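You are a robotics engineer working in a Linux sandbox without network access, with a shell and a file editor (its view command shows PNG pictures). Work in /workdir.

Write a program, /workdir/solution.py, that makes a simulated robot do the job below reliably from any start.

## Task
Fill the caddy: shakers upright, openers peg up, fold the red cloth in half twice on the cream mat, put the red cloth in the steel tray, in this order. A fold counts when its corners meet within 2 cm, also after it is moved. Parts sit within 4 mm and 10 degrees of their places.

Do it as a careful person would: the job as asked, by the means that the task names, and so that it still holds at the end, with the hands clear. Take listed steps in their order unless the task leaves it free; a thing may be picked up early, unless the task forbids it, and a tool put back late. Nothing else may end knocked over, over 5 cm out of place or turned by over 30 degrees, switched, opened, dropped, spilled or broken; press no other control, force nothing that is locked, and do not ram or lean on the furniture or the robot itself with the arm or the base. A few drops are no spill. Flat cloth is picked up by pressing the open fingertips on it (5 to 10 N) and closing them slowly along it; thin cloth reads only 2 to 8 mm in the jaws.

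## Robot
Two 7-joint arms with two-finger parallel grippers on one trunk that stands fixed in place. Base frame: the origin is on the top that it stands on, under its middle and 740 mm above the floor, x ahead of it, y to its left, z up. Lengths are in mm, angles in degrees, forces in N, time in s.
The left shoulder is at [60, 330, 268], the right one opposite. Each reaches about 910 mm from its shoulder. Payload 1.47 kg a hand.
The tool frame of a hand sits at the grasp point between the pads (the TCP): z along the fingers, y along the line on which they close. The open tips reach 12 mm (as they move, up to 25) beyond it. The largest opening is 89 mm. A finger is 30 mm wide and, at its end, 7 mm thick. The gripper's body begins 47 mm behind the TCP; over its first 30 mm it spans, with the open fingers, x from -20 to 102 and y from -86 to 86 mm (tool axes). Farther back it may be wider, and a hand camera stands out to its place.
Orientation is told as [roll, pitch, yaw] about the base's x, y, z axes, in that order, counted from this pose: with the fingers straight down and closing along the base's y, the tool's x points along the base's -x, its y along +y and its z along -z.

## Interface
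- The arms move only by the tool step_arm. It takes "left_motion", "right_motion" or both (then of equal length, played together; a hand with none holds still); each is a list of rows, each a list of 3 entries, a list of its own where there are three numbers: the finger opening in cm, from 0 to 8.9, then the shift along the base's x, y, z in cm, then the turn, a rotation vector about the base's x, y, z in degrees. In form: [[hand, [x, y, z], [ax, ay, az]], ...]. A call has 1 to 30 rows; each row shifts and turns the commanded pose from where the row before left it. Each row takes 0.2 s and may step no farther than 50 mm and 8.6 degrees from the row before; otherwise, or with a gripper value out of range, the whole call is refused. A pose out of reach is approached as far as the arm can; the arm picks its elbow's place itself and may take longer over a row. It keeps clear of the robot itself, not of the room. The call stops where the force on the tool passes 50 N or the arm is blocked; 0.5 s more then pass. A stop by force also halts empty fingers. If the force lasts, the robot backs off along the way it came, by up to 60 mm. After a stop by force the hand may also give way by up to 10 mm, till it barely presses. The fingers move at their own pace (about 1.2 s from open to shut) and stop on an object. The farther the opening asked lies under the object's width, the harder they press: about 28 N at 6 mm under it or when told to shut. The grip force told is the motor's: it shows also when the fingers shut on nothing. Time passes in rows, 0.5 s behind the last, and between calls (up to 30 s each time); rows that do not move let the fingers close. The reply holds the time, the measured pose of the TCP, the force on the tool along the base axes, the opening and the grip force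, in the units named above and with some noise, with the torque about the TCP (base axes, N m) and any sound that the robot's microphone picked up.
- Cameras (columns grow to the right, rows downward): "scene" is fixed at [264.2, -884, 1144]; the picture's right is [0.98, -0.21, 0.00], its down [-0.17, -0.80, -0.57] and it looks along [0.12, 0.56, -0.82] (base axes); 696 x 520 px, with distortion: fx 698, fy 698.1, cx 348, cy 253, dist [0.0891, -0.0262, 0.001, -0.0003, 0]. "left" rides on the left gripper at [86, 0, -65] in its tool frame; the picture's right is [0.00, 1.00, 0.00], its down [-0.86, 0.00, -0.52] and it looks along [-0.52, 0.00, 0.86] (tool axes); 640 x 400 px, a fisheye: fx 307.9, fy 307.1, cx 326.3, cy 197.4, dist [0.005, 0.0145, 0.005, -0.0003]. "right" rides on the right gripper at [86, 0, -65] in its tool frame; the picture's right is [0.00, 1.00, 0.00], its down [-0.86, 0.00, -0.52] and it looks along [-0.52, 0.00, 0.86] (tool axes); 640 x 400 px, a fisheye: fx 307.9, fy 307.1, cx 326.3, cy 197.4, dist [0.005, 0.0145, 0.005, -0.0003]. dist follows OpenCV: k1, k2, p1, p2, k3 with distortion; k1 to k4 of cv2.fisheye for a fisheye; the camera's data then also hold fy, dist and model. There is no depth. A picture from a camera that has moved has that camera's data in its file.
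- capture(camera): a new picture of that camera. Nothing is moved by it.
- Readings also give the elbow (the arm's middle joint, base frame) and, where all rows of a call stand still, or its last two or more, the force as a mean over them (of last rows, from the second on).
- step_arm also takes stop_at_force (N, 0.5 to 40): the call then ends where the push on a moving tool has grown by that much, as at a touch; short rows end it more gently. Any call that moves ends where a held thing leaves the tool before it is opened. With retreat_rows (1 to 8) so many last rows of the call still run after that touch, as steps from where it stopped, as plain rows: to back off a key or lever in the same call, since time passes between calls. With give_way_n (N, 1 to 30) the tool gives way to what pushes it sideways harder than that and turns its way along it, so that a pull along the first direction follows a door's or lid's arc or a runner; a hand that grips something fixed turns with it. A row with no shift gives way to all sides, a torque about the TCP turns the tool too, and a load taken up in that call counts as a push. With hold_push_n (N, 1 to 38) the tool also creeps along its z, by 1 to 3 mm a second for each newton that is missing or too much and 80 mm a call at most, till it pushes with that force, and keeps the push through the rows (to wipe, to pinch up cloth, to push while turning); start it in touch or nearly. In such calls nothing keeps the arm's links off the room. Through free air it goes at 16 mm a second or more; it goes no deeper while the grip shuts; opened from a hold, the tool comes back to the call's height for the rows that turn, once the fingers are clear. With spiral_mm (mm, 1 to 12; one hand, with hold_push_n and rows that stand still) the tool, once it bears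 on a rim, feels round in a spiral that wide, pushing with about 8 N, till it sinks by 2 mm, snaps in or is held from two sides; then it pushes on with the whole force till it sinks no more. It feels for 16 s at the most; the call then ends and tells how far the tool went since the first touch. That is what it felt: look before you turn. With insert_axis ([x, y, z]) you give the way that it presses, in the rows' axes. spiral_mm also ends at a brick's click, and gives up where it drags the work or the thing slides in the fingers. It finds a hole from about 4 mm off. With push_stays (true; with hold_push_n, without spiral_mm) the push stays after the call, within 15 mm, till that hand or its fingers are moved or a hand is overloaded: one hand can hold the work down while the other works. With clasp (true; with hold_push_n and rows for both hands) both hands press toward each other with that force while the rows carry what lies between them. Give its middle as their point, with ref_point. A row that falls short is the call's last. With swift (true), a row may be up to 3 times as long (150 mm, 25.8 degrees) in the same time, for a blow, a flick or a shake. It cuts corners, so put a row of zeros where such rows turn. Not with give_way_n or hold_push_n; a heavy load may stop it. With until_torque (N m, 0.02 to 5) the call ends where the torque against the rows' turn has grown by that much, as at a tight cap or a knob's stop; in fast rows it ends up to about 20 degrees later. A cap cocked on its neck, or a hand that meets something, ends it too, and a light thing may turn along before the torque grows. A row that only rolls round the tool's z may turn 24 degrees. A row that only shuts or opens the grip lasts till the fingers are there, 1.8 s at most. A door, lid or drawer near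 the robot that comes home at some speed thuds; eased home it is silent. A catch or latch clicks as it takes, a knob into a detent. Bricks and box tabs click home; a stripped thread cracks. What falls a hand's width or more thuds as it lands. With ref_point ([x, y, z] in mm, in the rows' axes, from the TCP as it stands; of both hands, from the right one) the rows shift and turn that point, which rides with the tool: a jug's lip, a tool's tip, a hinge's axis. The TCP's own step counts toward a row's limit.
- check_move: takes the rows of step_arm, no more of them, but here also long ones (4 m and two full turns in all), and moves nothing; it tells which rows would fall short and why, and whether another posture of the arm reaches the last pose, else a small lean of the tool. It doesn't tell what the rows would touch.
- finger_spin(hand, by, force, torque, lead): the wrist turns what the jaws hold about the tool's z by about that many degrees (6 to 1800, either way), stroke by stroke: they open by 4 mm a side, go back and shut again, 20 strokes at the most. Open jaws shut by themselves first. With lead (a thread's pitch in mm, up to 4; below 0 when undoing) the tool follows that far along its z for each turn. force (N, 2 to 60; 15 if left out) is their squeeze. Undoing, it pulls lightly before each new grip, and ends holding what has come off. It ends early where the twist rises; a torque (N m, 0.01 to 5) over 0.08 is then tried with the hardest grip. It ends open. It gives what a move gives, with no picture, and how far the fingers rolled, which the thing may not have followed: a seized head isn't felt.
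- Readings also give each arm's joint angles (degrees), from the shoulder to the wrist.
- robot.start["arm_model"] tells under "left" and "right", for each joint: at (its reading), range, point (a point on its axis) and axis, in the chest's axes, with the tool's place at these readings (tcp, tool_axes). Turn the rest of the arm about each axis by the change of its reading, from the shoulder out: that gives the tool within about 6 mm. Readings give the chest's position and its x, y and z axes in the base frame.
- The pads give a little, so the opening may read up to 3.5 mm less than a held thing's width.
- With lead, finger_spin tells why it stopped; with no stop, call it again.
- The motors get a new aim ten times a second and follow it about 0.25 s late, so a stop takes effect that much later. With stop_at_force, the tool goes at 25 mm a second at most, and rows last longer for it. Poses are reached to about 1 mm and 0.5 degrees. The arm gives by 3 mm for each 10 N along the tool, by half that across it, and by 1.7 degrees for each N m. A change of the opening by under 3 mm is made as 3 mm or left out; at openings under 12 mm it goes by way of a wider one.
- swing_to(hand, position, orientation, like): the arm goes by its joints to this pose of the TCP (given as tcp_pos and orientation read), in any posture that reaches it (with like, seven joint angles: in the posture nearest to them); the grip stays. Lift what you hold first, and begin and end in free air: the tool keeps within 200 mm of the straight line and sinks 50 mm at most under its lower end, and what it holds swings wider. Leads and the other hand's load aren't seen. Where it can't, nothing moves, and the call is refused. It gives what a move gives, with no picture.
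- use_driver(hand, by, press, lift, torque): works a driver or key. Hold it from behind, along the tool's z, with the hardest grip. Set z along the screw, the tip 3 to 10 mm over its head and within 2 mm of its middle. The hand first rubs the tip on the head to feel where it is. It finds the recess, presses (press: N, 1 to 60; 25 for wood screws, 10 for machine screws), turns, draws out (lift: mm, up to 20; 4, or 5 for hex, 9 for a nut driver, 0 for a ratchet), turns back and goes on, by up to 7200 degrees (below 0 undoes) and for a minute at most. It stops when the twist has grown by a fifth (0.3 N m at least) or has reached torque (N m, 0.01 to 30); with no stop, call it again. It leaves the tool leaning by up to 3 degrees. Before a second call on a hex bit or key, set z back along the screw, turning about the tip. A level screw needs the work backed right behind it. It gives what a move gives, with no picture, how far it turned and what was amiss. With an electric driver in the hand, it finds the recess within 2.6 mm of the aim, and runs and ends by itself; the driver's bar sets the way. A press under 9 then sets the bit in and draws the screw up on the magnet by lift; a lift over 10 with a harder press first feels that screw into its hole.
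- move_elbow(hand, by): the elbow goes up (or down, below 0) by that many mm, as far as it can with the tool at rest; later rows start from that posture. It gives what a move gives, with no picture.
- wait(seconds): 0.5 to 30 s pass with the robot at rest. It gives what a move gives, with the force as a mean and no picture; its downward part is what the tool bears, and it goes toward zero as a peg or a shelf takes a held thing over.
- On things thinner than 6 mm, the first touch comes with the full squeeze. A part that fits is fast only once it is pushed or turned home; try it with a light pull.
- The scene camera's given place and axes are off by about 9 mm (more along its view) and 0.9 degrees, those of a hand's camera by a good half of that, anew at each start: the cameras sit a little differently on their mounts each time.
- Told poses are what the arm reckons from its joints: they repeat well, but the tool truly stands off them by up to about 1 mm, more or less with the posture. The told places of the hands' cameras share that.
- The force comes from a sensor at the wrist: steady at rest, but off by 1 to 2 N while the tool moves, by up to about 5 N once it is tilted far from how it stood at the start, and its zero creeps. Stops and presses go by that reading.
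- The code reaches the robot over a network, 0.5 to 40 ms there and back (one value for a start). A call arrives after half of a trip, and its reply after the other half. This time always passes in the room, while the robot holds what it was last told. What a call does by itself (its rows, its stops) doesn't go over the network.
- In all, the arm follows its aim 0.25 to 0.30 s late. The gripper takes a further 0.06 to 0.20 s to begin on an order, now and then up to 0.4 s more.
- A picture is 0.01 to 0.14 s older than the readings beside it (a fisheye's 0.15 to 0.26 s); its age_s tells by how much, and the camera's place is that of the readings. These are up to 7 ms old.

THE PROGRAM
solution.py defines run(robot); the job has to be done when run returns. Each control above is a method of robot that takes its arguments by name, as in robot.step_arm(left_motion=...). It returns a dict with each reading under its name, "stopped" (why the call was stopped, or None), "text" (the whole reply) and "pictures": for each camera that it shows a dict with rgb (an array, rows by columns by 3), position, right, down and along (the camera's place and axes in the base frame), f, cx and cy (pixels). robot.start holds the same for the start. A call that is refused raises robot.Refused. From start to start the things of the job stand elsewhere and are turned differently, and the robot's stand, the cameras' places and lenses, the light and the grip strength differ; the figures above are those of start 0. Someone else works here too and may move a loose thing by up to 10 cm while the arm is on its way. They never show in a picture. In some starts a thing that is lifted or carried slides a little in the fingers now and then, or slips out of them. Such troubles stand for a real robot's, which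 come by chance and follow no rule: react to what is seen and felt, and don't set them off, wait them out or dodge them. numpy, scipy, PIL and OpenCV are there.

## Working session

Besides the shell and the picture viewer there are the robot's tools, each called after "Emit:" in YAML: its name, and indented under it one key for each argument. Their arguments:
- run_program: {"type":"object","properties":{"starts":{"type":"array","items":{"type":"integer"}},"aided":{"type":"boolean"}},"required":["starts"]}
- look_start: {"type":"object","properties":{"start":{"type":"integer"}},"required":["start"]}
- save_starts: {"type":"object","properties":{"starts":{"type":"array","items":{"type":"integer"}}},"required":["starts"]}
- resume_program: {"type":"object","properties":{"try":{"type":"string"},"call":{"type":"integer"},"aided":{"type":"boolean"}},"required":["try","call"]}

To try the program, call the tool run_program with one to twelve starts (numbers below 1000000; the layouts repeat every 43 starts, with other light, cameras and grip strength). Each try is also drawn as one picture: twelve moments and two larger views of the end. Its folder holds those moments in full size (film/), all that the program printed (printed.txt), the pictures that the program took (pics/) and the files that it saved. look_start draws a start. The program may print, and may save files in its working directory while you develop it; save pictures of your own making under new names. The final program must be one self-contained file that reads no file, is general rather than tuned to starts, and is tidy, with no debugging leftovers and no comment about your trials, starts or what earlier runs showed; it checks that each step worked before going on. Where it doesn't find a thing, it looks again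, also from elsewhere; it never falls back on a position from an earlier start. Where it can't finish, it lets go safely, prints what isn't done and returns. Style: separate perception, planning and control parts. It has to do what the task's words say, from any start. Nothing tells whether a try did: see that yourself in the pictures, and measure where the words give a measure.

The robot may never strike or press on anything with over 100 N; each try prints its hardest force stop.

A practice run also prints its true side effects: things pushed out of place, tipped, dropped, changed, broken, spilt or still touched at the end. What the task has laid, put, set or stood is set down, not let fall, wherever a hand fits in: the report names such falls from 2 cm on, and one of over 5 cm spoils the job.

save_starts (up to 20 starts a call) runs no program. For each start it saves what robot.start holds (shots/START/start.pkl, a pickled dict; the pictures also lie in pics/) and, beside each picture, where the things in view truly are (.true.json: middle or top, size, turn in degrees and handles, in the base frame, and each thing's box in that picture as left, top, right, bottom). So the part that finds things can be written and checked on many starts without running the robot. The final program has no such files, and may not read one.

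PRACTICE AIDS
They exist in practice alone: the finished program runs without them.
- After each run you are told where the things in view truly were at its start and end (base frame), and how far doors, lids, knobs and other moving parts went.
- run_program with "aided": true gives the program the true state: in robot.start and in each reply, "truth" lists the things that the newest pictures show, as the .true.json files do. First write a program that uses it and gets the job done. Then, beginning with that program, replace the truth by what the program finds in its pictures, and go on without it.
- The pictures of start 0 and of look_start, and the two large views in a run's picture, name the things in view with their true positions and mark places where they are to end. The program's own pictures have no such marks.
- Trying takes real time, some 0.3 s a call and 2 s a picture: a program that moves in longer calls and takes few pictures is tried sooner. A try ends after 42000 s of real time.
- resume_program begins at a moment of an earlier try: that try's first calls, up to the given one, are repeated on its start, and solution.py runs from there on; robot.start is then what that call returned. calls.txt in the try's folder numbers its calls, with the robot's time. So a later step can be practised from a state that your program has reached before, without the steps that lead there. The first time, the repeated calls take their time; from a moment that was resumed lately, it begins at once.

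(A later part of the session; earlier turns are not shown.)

View /workdir/runs/022_start23/film.png

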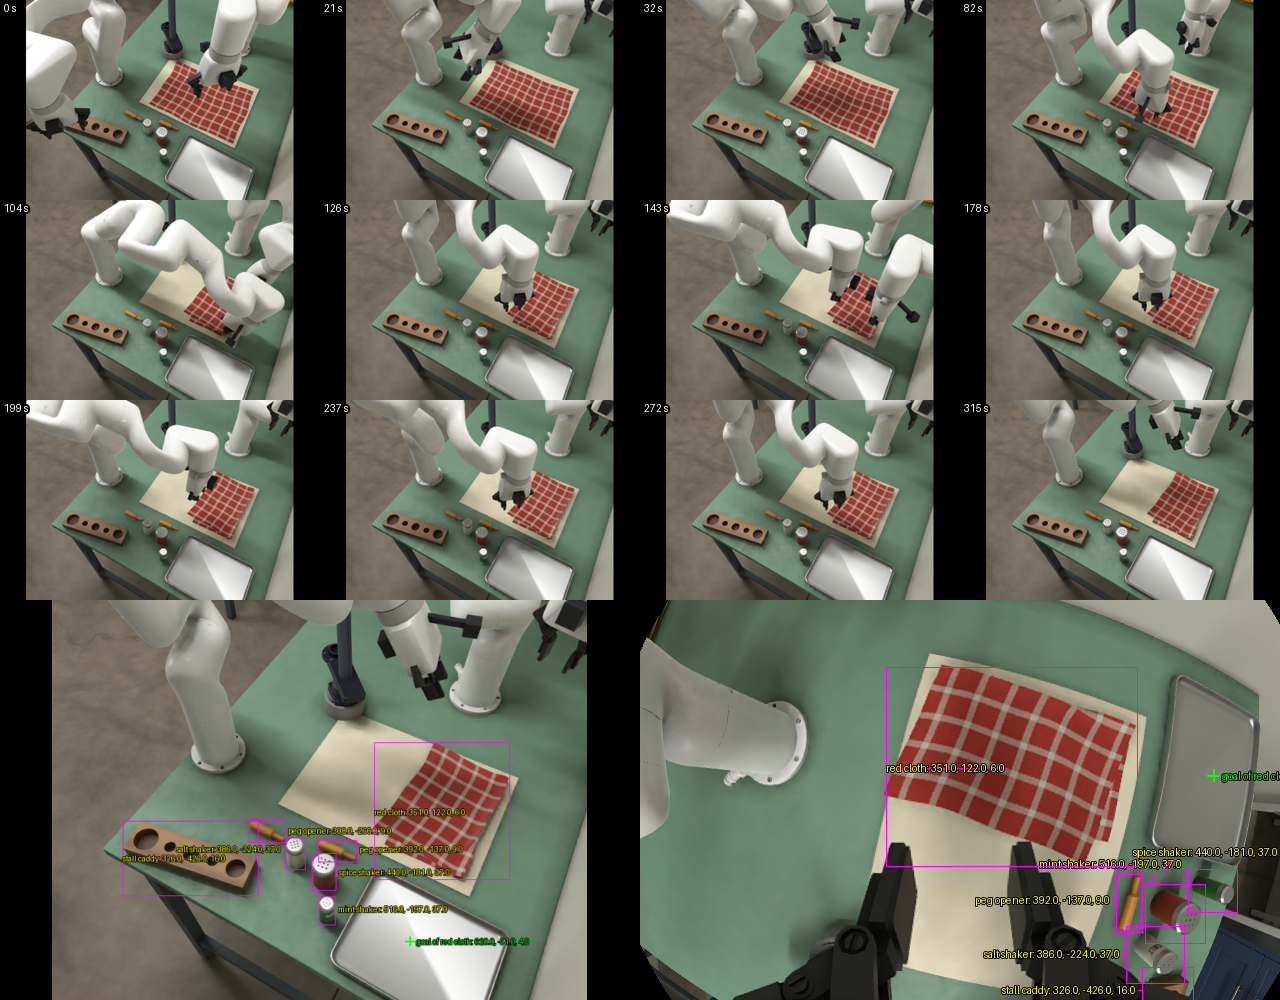

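```bash
cd /workdir; ls; ls src dev tools; wc -l src/*; cat src/00_head.py src/02_geometry.py src/05_things.py
```

```text
dev
exp
pics
runs
shots
solution.py
src
start0
tools
view
dev:
_var.py
build.sh
data.py
e10.py
e5.py
e6.py
e7.py
e8.py
e9.py
mock.py
r1.py
r3.py
rig0.py
s1.py
spy.py
var.py

src:
00_head.py
02_geometry.py
05_things.py
20_camera.py
25_find.py
30_arm.py
35_plan.py
37_fold.py
40_rig.py
50_scout.py
60_caddy.py
70_cloth.py

tools:
cam.py
clog.py
cm.py
ed.py
folds.py
gr.py
hem.py
load.py
mkvar.py
mont.py
moved.py
st.py
summ.py
tr.py
v.sh
   19 src/00_head.py
   65 src/02_geometry.py
  112 src/05_things.py
  170 src/20_camera.py
  360 src/25_find.py
  228 src/30_arm.py
  203 src/35_plan.py
  232 src/37_fold.py
  132 src/40_rig.py
  128 src/50_scout.py
  186 src/60_caddy.py
  156 src/70_cloth.py
 1991 total
"""Fill the caddy, fold the red cloth twice on the mat and put it in the tray.

Lengths are in mm, angles in degrees, forces in N; places are in the base frame.
"""
import itertools
from dataclasses import dataclass, replace
from functools import cached_property

import cv2
import numpy as np
from scipy import ndimage
from scipy.optimize import least_squares, minimize
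from scipy.spatial.transform import Rotation

UP = np.array([0.0, 0.0, 1.0])


class Failure(Exception):
    """A step of the job did not work."""


# ---------------------------------------------------------------- geometry

def heading(angle):
    """Level unit vector at an angle from the base's x."""
    return np.array([np.cos(np.radians(angle)), np.sin(np.radians(angle)), 0.0])


def bearing(vector):
    return np.degrees(np.arctan2(vector[1], vector[0]))


def unit(vector):
    return vector / np.linalg.norm(vector, axis=-1, keepdims=True)


def level(point, z):
    """The point moved to height z."""
    return np.array([point[0], point[1], z], float)


def ring(middle, radius, count):
    return middle + radius * np.array([heading(360 * k / count) for k in range(count)])


def wrap(angle):
    return (angle + 180.0) % 360.0 - 180.0


@dataclass(frozen=True)
class Pose:
    """A pose of the tool. With a positive tilt the camera's side of the hand is raised."""
    point: np.ndarray
    yaw: float
    tilt: float = 0.0
    roll: float = 0.0

    @property
    def axes(self):
        turn = Rotation.from_euler("xyz", [self.roll, self.tilt, self.yaw], degrees=True)
        return turn.as_matrix() @ np.diag([-1.0, 1.0, -1.0])

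    def moved(self, shift):
        return replace(self, point=self.point + shift)

    def at_height(self, z):
        return replace(self, point=level(self.point, z))

    def carrying(self, tool_point, place):
        """The same orientation, with a point of the tool frame at the given place."""
        return replace(self, point=place - self.axes @ tool_point)

    def to_base(self, tool_points):
        return tool_points @ self.axes.T + self.point

    def to_tool(self, points):
        return (points - self.point) @ self.axes

    def towards(self, other, share):
        ends = [(p.point, p.yaw, p.tilt, p.roll) for p in (self, other)]
        return Pose(*(a + share * (b - a) for a, b in zip(*ends)))

    def turn_to(self, other):
        return Rotation.from_matrix(other.axes @ self.axes.T).as_rotvec(degrees=True)


# ---------------------------------------------------------------- the things of the job

@dataclass(frozen=True)
class Kind:
    """A round part. Its axis runs from its foot to its head: a cap or a peg."""
    name: str
    colours: tuple           # that its body may show
    radius: float
    length: float
    body: float              # length from the foot to the head
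    head_radius: float
    head_colour: str


SALT = Kind("salt shaker", ("cream", "steel"), 18.0, 74.0, 62.0, 18.0, "steel")
MINT = Kind("mint shaker", ("mint",), 14.5, 74.0, 62.0, 14.5, "steel")
SPICE = Kind("spice shaker", ("spice",), 23.0, 74.0, 62.0, 23.0, "steel")
OPENER = Kind("opener", ("orange",), 10.0, 82.0, 55.0, 5.5, "orange")

CAP_HOLES_HEIGHT = 75.0      # of the holes in a shaker's cap, over its foot
CADDY_SIZE = (260.0, 66.0)
CADDY_TOP = 32.0
CADDY_FLOOR = 6.0
# Each hole of the caddy: its part, its place along the caddy and its radius.
HOLES = ((SALT, -100.0, 19.2), (OPENER, -50.0, 11.0), (MINT, -3.0, 15.8),
         (OPENER, 44.0, 11.0), (SPICE, 98.0, 24.2))
MAT_SIZE = (440.0, 326.0)
MAT_TOP = 4.0
TRAY_SIZE = (270.0, 210.0)
TRAY_RIM = 20.0
TRAY_FLOOR = 4.0
CLOTH_SIZE = (383.0, 283.0)
CLOTH_TOP = 5.5


@dataclass(frozen=True)
class Placed:
    """A level thing: its middle and the direction of its long side."""
    middle: np.ndarray
    angle: float

    def at(self, along, across=0.0):
        along, across = np.asarray(along)[..., None], np.asarray(across)[..., None]
        return self.middle + along * heading(self.angle) + across * heading(self.angle + 90)

    def corners(self, size):
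        return self.at(*(np.array([[-1, 1, 1, -1], [-1, -1, 1, 1]]) * np.array(size)[:, None] / 2))

    def local(self, points):
        return (points - self.middle) @ np.array([heading(self.angle), heading(self.angle + 90)]).T


@dataclass(frozen=True)
class Part:
    kind: Kind
    foot: np.ndarray
    axis: np.ndarray

    @property
    def upright(self):
        return self.axis[2] > 0.7

    @property
    def in_caddy(self):
        return self.upright and self.foot[2] == CADDY_FLOOR

    @property
    def middle(self):
        return self.foot + self.axis * self.kind.length / 2

    def circle(self, along, radius, count):
        """Points round the axis, at a distance from the foot."""
        aside = heading(bearing(self.axis) + 90)
        return self.foot + ring(UP * along, radius, count) @ np.array([aside, np.cross(self.axis, aside), self.axis])

    def shifted(self, shift, turn):
        """The part moved, and turned about the upright through its middle."""
        axis = Rotation.from_euler("z", turn, degrees=True).apply(self.axis)
        return Part(self.kind, self.middle + shift - axis * self.kind.length / 2, axis)

    def held_in(self, pose):
        """The part in the tool frame, centred by the jaws."""
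        return Part(self.kind, pose.to_tool(self.foot) * (1, 0, 1), unit(self.axis @ pose.axes * (1, 0, 1)))

    def carried_by(self, pose):
        """A part of the tool frame in the base frame."""
        return Part(self.kind, pose.to_base(self.foot), pose.axes @ self.axis)


def seated(caddy, hole):
    """The part of a hole, as it is to stand there."""
    return Part(HOLES[hole][0], level(caddy.at(HOLES[hole][1]), CADDY_FLOOR), UP)


@dataclass(frozen=True)
class Cloth:
    """The cloth's outline from above. Along the mat, its corners are: near right, far right, far left, near left."""
    corners: np.ndarray

    @property
    def middle(self):
        return self.corners.mean(axis=0)

    @property
    def sides(self):
        """The lengths of its sides, in two pairs of (along the mat, across it)."""
        return np.linalg.norm(np.roll(self.corners, -1, axis=0) - self.corners, axis=1).reshape(2, 2)

    def measures(self, size, tolerance):
        return abs(self.sides - size).max() < tolerance
```

```bash
cd /workdir; cat src/37_fold.py src/70_cloth.py
```

```text
# ---------------------------------------------------------------- planning: the cloth

SIDES = ("right", "left")
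READY = 180.0            # height of the TCP at which a hand gets ready
CLOTH_HOVER = 120.0
LET_GO = 25.0            # the opening at which the fingers leave the cloth
ELBOW_LEANS = (0, 15, -15, 30, -30, 45, -45, -55)
PACKET = np.array(CLOTH_SIZE) / 2           # the size of the cloth when folded twice
# Where the first crease may come to lie, from the mat's middle.
CREASE_ALONG = (120.0, 90.0, 150.0, 180.0, 60.0)
CREASE_ACROSS = 10.0
CREASE_INSETS = {"right": 15.0, "left": 28.0}
CREASE_LEADS = {"right": 1.0, "left": 5.0}  # of the pinches ahead of the line that halves the cloth
HEM_INSETS = {"right": 21.0, "left": 171.0}
HEM_HELD = 18.0          # how much of the hem reaches up between the fingers
HEM_DRIFT = 0.0
CORNER_HELD = 35.0
TOW_HEIGHT = 35.0
TRAIL = 150.0            # how far behind the fingers the towed packet pivots
BERTH = (4.0, -6.0)      # of the packet's middle in the tray: its open corner stays well off the rim


@dataclass(frozen=True)
class Pinch:
    """How the fingers take up the cloth. At an edge, one of them stands `depth` inside it while
    the other, on which the hand leans, sweeps in from outside."""
    opening: float
    force: float
    depth: float = 0.0
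    lean: float = 0.0


CREASE_PINCH = Pinch(48.0, 7.0)
HEM_PINCHES = (Pinch(34.0, 6.0, 24.0, 7.0), Pinch(37.0, 6.0, 27.0, 7.0), Pinch(46.0, 6.0, 36.0, 4.0))
CORNER_PINCH = Pinch(50.0, 5.0, 42.0, 8.0)


@dataclass(frozen=True)
class Stroke:
    """What one hand does with the cloth."""
    start: Pose                  # with the open fingertips just over the cloth
    sweep: np.ndarray            # the direction toward the finger that stands still, or zeros
    lift: np.ndarray             # the first shift with the cloth in the fingers
    carry: list
    lay: list
    leave: list
    ready: Pose = None
    joints: np.ndarray = None    # the posture at `ready`

    def aimed(self, shift):
        """The stroke with the place where it lays the cloth shifted."""
        return replace(self, lay=[pose.moved(shift) for pose in self.lay],
                       leave=[pose.moved(shift) for pose in self.leave])


def tips_at(place, height, yaw, lean=np.zeros(3)):
    """The pose with the shut fingertips at a height over a place. The wrist leans along `lean`,
    a level vector in degrees."""
    turn = Rotation.from_rotvec(np.cross(UP, lean), degrees=True) * Rotation.from_euler("z", yaw, degrees=True)
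    roll, tilt, turned = turn.as_euler("xyz", degrees=True)
    return Pose(place, yaw + wrap(turned - yaw), tilt, roll).carrying(UP * tip_reach(0), level(place, height))


def edge_start(edge, course, yaw, pinch, height):
    """The pose from which the fingers sweep an edge inward along a course."""
    ahead = heading(course)
    return tips_at(edge + ahead * (pinch.depth - pinch.opening / 2), height, yaw, -ahead * pinch.lean)


def crease_strokes(side, cloth, goal):
    """Strokes for the first fold. Both hands pinch up the line that halves the cloth and lift it
    until the halves hang side by side; then they lay it down at the goal, with the crease ahead."""
    right, left = cloth.corners[:2].mean(axis=0), cloth.corners[2:].mean(axis=0)
    line, outward = Placed((right + left) / 2, bearing(left - right) - 90), 1 if side == "left" else -1
    lead, across = CREASE_LEADS[side], outward * (np.linalg.norm(left - right) / 2 - CREASE_INSETS[side])
    flap = PACKET[0]
    for turn in (-90 * outward, 90 * outward):
        def tips(ahead, height, lean=0.0):
            return tips_at(goal.at(lead + ahead, across), height, goal.angle + turn, heading(goal.angle) * lean)

        yield Stroke(tips_at(line.at(lead, across), 10.0, line.angle + turn), np.zeros(3), UP * 32,
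                     carry=[tips(-flap - 35, flap + 15), tips(-flap, flap - 15), tips(-20, 22, 15)],
                     lay=[tips(0, 14, 15)], leave=[tips(25, 34, 15), tips(25, CLOTH_HOVER)])


def hem_strokes(side, cloth, pinch):
    """Strokes for the second fold. Both hands sweep up the hem on the right and bring it over
    in an arc to the hem on the left."""
    near, far, _, opposite = cloth.corners
    course, width = bearing(opposite - near), np.linalg.norm(opposite - near)
    ahead, edge = heading(course), near + unit(far - near) * HEM_INSETS[side]
    yaw, radius = course + (90 if side == "left" else -90), 0.89 * (PACKET[1] - HEM_HELD)
    # Where room is short, the wrist leans away from the other hand, and the left one less ahead.
    for spread, share in ((0.0, 1.0), (12.0, 1.0 if side == "right" else 0.2)):
        def tips(along, height, lean):
            place = edge + ahead * along + heading(course - 90) * HEM_DRIFT * along / width
            return tips_at(place, height, yaw, ahead * lean * share - heading(yaw) * spread * min(height / 80, 1))

        arc = [tips(width / 2 - radius * np.cos(np.radians(angle)), 8 + radius * np.sin(np.radians(angle)),
                    max(angle - 60, 0) / 5) for angle in (35, 60, 90, 115, 135)]
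        yield Stroke(edge_start(edge, course, yaw, pinch, 11.0), ahead, ahead * (42 - pinch.depth) + UP * 27, arc,
                     lay=[tips(width - HEM_HELD - 8, 34, 15), tips(width - HEM_HELD, 15, 15)],
                     leave=[tips(width + 12, 18, 0), tips(width + 12, CLOTH_HOVER, 0)])


def berth_in(tray):
    """Where the packet's pivot is to end, with the course from there to its closed corner."""
    middle = Placed(tray.at(*BERTH), tray.angle - bearing(PACKET))
    return replace(middle, middle=middle.at(np.linalg.norm(PACKET) / 2 - CORNER_HELD - TRAIL))


def towing(arm, packet, height=TOW_HEIGHT, beyond=0.0):
    """The pose that holds the packet by its closed corner. Far out, the wrist leans back, for more
    reach and to keep the camera off the wall."""
    place = packet.at(TRAIL + beyond)
    back = level(arm.shoulder - place, 0)
    lean = np.interp(np.linalg.norm(back), (500, 600, 700, 800), (0, 16, 22, 38))
    return tips_at(place, height, packet.angle - 80, unit(back) * lean)


def turning(arm, packet, course):
    """Poses that swing the packet about its pivot to a course."""
    angles = packet.angle + np.linspace(0, wrap(course - packet.angle), 4)[1:]
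    return [towing(arm, replace(packet, angle=angle)) for angle in angles]


def tow_leg(arm, packet, berth, short):
    """Poses that turn the packet toward its berth and draw it to `short` before there; and where it then lies."""
    course = berth.angle + np.clip(wrap(bearing(berth.middle - packet.middle) - berth.angle), -50, 40)
    way = Placed(packet.middle, course)
    length = max(way.local(berth.middle)[0] - short, 0.0)
    stages = [Placed(way.at(share * length), course) for share in (1 / 3, 2 / 3, 1)]
    return turning(arm, packet, course) + [towing(arm, stage) for stage in stages], stages[-1]


def packet_of(cloth):
    """The pivot of the twice folded cloth, with the course from there to its closed corner."""
    diagonal = Placed(cloth.corners[1], bearing(cloth.corners[1] - cloth.corners[3]))
    return replace(diagonal, middle=diagonal.at(-CORNER_HELD - TRAIL))


def tow_stroke(arm, cloth, tray):
    """The stroke that draws the packet into the tray by its closed corner, where no layer can stay behind."""
    packet, berth = packet_of(cloth), berth_in(tray)
    inward = packet.angle + 180
    leg, there = tow_leg(arm, packet, berth, 0.0)
    return Stroke(edge_start(cloth.corners[1], inward, packet.angle - 90, CORNER_PINCH, 19.0), heading(inward),
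                  UP * 20, leg + turning(arm, there, berth.angle), lay=[towing(arm, berth, 26.0, 3.0)],
                  leave=[towing(arm, berth, 50.0, 9.0), towing(arm, berth, CLOTH_HOVER, -30.0)])


def postures_along(arm, joints, poses):
    """The poses and the postures halfway along and at the end of each leg, or None if the arm does not get through."""
    way, path = [], []
    for start, goal in zip(poses, poses[1:]):
        halfway = start.towards(goal, 0.5)
        for steps in (straight(start, halfway), straight(halfway, goal)):
            if len(followed := arm.follow(joints, steps)) < len(steps):
                return None
            joints = followed[-1]
            way, path = [*way, steps[-1]], [*path, joints]
    return way, path


def rehearse(arm, room, stroke, elbow_lean, aside):
    """The stroke with a pose to get ready in, its cost and the balls that cover the arm along it;
    None if the arm cannot do it with its elbow leaning so."""
    start, joints = stroke.start, arm.leaning(stroke.start, elbow_lean)
    if joints is None or arm.slack(joints) < 4:
        return None
    ready = Pose(level(start.point + aside, READY), start.yaw + arm.sense * (joints[6] - np.clip(joints[6], -100, 100)))
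    back = postures_along(arm, joints, [start, start.at_height(CLOTH_HOVER), ready])
    on = back and postures_along(arm, joints, [start, *stroke.carry, *stroke.lay, *stroke.leave])
    if on is None:
        return None
    way, path = back[0] + on[0], np.array(back[1] + on[1])
    slack, gap = arm.slack(path).min(), clearances(arm, room, way, path, LET_GO).min()
    if slack < 4 or gap < 4:
        return None
    cost = abs(elbow_lean) / 30 + max(15 - slack, 0) / 4 + max(12 - abs(path[:, 5]).min(), 0) / 4
    balls = np.concatenate([placed_balls(way, hand_balls(LET_GO)), arm.link_balls(path) + (0, 0, 0, 8)], axis=1)
    return replace(stroke, ready=arm.wound(ready, back[1][-1]), joints=back[1][-1]), cost, balls


def apart(balls, others):
    gaps = np.linalg.norm(balls[:, :, None, :3] - others[:, None, :, :3], axis=-1)
    return (gaps - balls[:, :, None, 3] - others[:, None, :, 3]).min()


def plan_hands(arms, room, strokes_for):
    """The best pair of strokes in which the arms keep clear of each other, and its cost; None if
    there is none. strokes_for(side) gives the strokes that a hand may use, the preferred one first."""
    choices = []
    for side, turn in zip(SIDES, (-90, 90)):
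        aside = heading(room.mat.angle + turn) * 60
        choices.append([(found[0], found[1] + rank, found[2]) for rank, stroke in enumerate(strokes_for(side))
                        for lean in ELBOW_LEANS if (found := rehearse(arms[side], room, stroke, lean, aside))])
        if not choices[-1]:
            return None, np.inf
    best, least = None, np.inf
    for (right, right_cost, right_balls), (left, left_cost, left_balls) in itertools.product(*choices):
        if right_cost + left_cost < least and (gap := apart(right_balls, left_balls)) > -5:
            if (cost := right_cost + left_cost + max(10 - gap, 0) / 4) < least:
                best, least = {"right": right, "left": left}, cost
    return best, least


def plan_second_fold(arms, room, cloth, pinch):
    return plan_hands(arms, room, lambda side: hem_strokes(side, cloth, pinch))


def plan_first_fold(arms, room, cloth):
    """The strokes of a first fold that leaves room for the second, or None; and the middle of the folded cloth."""
    best, least = (None, None), np.inf
    for along in CREASE_ALONG:
        goal = Placed(room.mat.at(along, CREASE_ACROSS), room.mat.angle)
        folded = Cloth(replace(goal, middle=goal.at(-PACKET[0] / 2)).corners((PACKET[0], CLOTH_SIZE[1])))
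        strokes, cost = plan_hands(arms, room, lambda side: crease_strokes(side, cloth, goal))
        if cost < least and (cost := cost + plan_second_fold(arms, room, folded, HEM_PINCHES[0])[1]) < least:
            best, least = (strokes, folded.middle), cost
        if least < 4.5:
            break
    return best


def plan_tow(arm, room, cloth):
    """The stroke of the right hand that brings the packet into the tray, or None."""
    stroke = tow_stroke(arm, cloth, room.tray)
    choices = [rehearse(arm, replace(room, tray=None), stroke, lean, np.zeros(3)) for lean in ELBOW_LEANS]
    return min(filter(None, choices), key=lambda choice: choice[1], default=[None])[0]


# ---------------------------------------------------------------- control: the cloth

@dataclass(frozen=True)
class Shape:
    """How the cloth lies after so many folds, and how it is best looked at."""
    size: tuple
    height: float
    distance: float
    turn: float          # of the hand, from the mat's long side


SHAPES = (Shape(CLOTH_SIZE, CLOTH_TOP, 500.0, 90.0), Shape((PACKET[0], CLOTH_SIZE[1]), 8.0, 350.0, 0.0),
          Shape(tuple(PACKET), 11.0, 300.0, 90.0))


class ClothFolder:
    """Folds the cloth twice with both hands and draws it into the tray with the right one."""

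    def __init__(self, rig, scout):
        self.rig, self.scout, self.room = rig, scout, scout.room
        self.cloth = None
        self.near = scout.room.mat.middle      # where the cloth is expected

    def measure(self, folds):
        """Looks at the cloth, which is expected to be folded so many times."""
        shape, angle = SHAPES[folds], self.room.mat.angle
        near = level(self.near, shape.height)
        pictures = [self.scout.look_at(near, shape.distance, angle + shape.turn + np.array([0, 180, -15, 15, 165, 195]), (12,))]
        round_about = Placed(near, angle).corners(np.array(shape.size) * 0.7)
        self.cloth = self.scout.search(pictures, lambda seen: find_cloth(seen, near, angle), "the cloth", round_about)
        self.near = self.cloth.middle
        print("  cloth", len(pictures), self.room.mat.local(self.cloth.corners).round(1).tolist(), self.cloth.sides.round(1).tolist())
        return pictures

    def repeat(self, step, folds, done, what):
        """Tries a step on the cloth, which has so many folds, until done() tells that it worked."""
        for attempt in range(4):
            try:
                step(attempt)
            except Failure as failure:
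                print(f"! Trying again, because {failure}.")
                self.let_go()
            self.park_left()
            self.measure(min(folds + 1, 2))
            if done():
                return
            if not self.cloth.measures(SHAPES[folds].size, 35):
                raise Failure(f"{what}: it lies askew")
        raise Failure(what)

    def fold_twice(self):
        self.measure(0)
        self.repeat(self.first_fold, 0, lambda: self.cloth.measures(SHAPES[1].size, 20), "the cloth did not fold in half")
        self.repeat(self.second_fold, 1, lambda: self.cloth.measures(SHAPES[2].size, 20), "the cloth did not fold again")

    def put_in_tray(self):
        self.repeat(self.tow, 2, self.in_tray, "the cloth did not get into the tray")

    def in_tray(self):
        return (abs(self.room.tray.local(self.cloth.corners)) < np.array(TRAY_SIZE) / 2 + 5).all()

    def move(self, strokes, path_of, step, still=0):
        self.rig.move({side: path_of(stroke) for side, stroke in strokes.items()}, step=step, still=still)

    def take(self, strokes, pinch):
        """Brings the hands to the cloth, pinches it and lifts it a little."""
        rig = self.rig
        if strokes is None:
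            raise Failure("the hands cannot get at the cloth")
        for side, stroke in strokes.items():
            rig.travel(side, self.room, stroke.ready, stroke.joints, pinch.opening)
        self.move(strokes, lambda stroke: [stroke.start.at_height(CLOTH_HOVER), stroke.start.moved(UP * 30)], 45.0, still=1)
        if cloth_has_moved(self.scout.look(), self.cloth):
            raise Failure("the cloth has moved")
        self.move(strokes, lambda stroke: [stroke.start], 15.0)
        self.note("pre")
        rig.pinch({side: stroke.sweep for side, stroke in strokes.items()}, pinch.force)
        rig.nudge({side: stroke.lift for side, stroke in strokes.items()}, 3)
        self.note("lift")
        if min(rig.width(side) for side in strokes) < 1.0:
            raise Failure("the fingers did not catch the cloth")

    def lay(self, strokes):
        """Lays the cloth down, lets it go and draws the hands back."""
        self.move(strokes, lambda stroke: stroke.lay, 15.0)
        self.note("laid")
        self.rig.grip(strokes, LET_GO)
        self.move(strokes, lambda stroke: stroke.leave[:1], 14.0)
        self.move(strokes, lambda stroke: stroke.leave[1:], 35.0)
        self.rig.move({"right": [self.rig.pose("right").at_height(READY)]})
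        if "left" in strokes:
            self.rig.move({"right": [strokes["right"].ready]})

    def let_go(self):
        """Lowers what the hands may hold, opens them and lifts them clear."""
        rig = self.rig
        if holding := [side for side in SIDES if rig.opening[side] == 0]:
            rig.move({side: [rig.pose(side).at_height(45.0)] for side in holding}, step=15.0)
            rig.grip(holding, LET_GO)
        if low := [side for side in SIDES if rig.pose(side).point[2] < READY - 5]:
            rig.nudge({side: UP * (READY - rig.pose(side).point[2]) for side in low}, 6)

    def park_left(self):
        arm = self.rig.arms["left"]
        if np.linalg.norm(self.rig.pose("left").point - PARK.point) > 20:
            (posture,), _ = arm.postures([PARK])
            self.rig.travel("left", self.room, arm.wound(PARK, posture), posture)

    def first_fold(self, _attempt):
        strokes, middle = plan_first_fold(self.rig.arms, self.room, self.cloth)
        self.take(strokes, CREASE_PINCH)
        self.near = middle
        self.move(strokes, lambda stroke: stroke.carry, 28.0)
        self.lay(strokes)

    def second_fold(self, attempt):
        pinch = HEM_PINCHES[attempt % len(HEM_PINCHES)]
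        strokes, _ = plan_second_fold(self.rig.arms, self.room, self.cloth, pinch)
        self.take(strokes, pinch)
        self.move(strokes, lambda stroke: stroke.carry, 28.0, still=1)
        goal = self.cloth.corners[3]
        seen = find_cloth_corner(self.scout.look(), goal, self.room.mat.angle + 135)
        self.note("top", seen=seen)
        self.near = (self.cloth.middle + self.cloth.corners[2:].mean(axis=0)) / 2
        self.lay({side: stroke.aimed(0.0 if seen is None else seen - goal) for side, stroke in strokes.items()})

    def find_tray(self):
        room = self.room
        pictures = [self.scout.look_at(level(room.tray.middle, 0), 380.0)]
        room.tray = self.scout.search(pictures, lambda seen: find_sheet(seen, ["steel"], TRAY_SIZE, TRAY_RIM - 2), "the tray")

    def tow(self, _attempt):
        """Draws the packet into the tray, and on the way steers by how its stripes lie."""
        rig, arm = self.rig, self.rig.arms["right"]
        stroke = plan_tow(arm, self.room, self.cloth)
        self.take(stroke and {"right": stroke}, CORNER_PINCH)
        packet, berth = packet_of(self.cloth), berth_in(self.room.tray)
        for short in TOW_STOPS:
            way, packet = tow_leg(arm, packet, berth, short)
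            rig.move({"right": way}, step=35.0, still=1)
            self.near = packet.at(TRAIL / 2)
            stripes = stripes_angle(self.scout.look(), level(self.near, 15.0), packet.angle + bearing(PACKET))
            self.note("tow", packet=packet, stripes=stripes)
            if stripes is not None:
                held = Placed(packet.at(TRAIL), stripes - bearing(PACKET))
                packet = replace(held, middle=held.at(-TRAIL))
        rig.move({"right": [towing(arm, packet), towing(arm, berth)]}, step=20.0)
        self.lay({"right": stroke})

    def note(self, tag, **values):
        pass


TOW_STOPS = (150.0, 60.0, 0.0)
```

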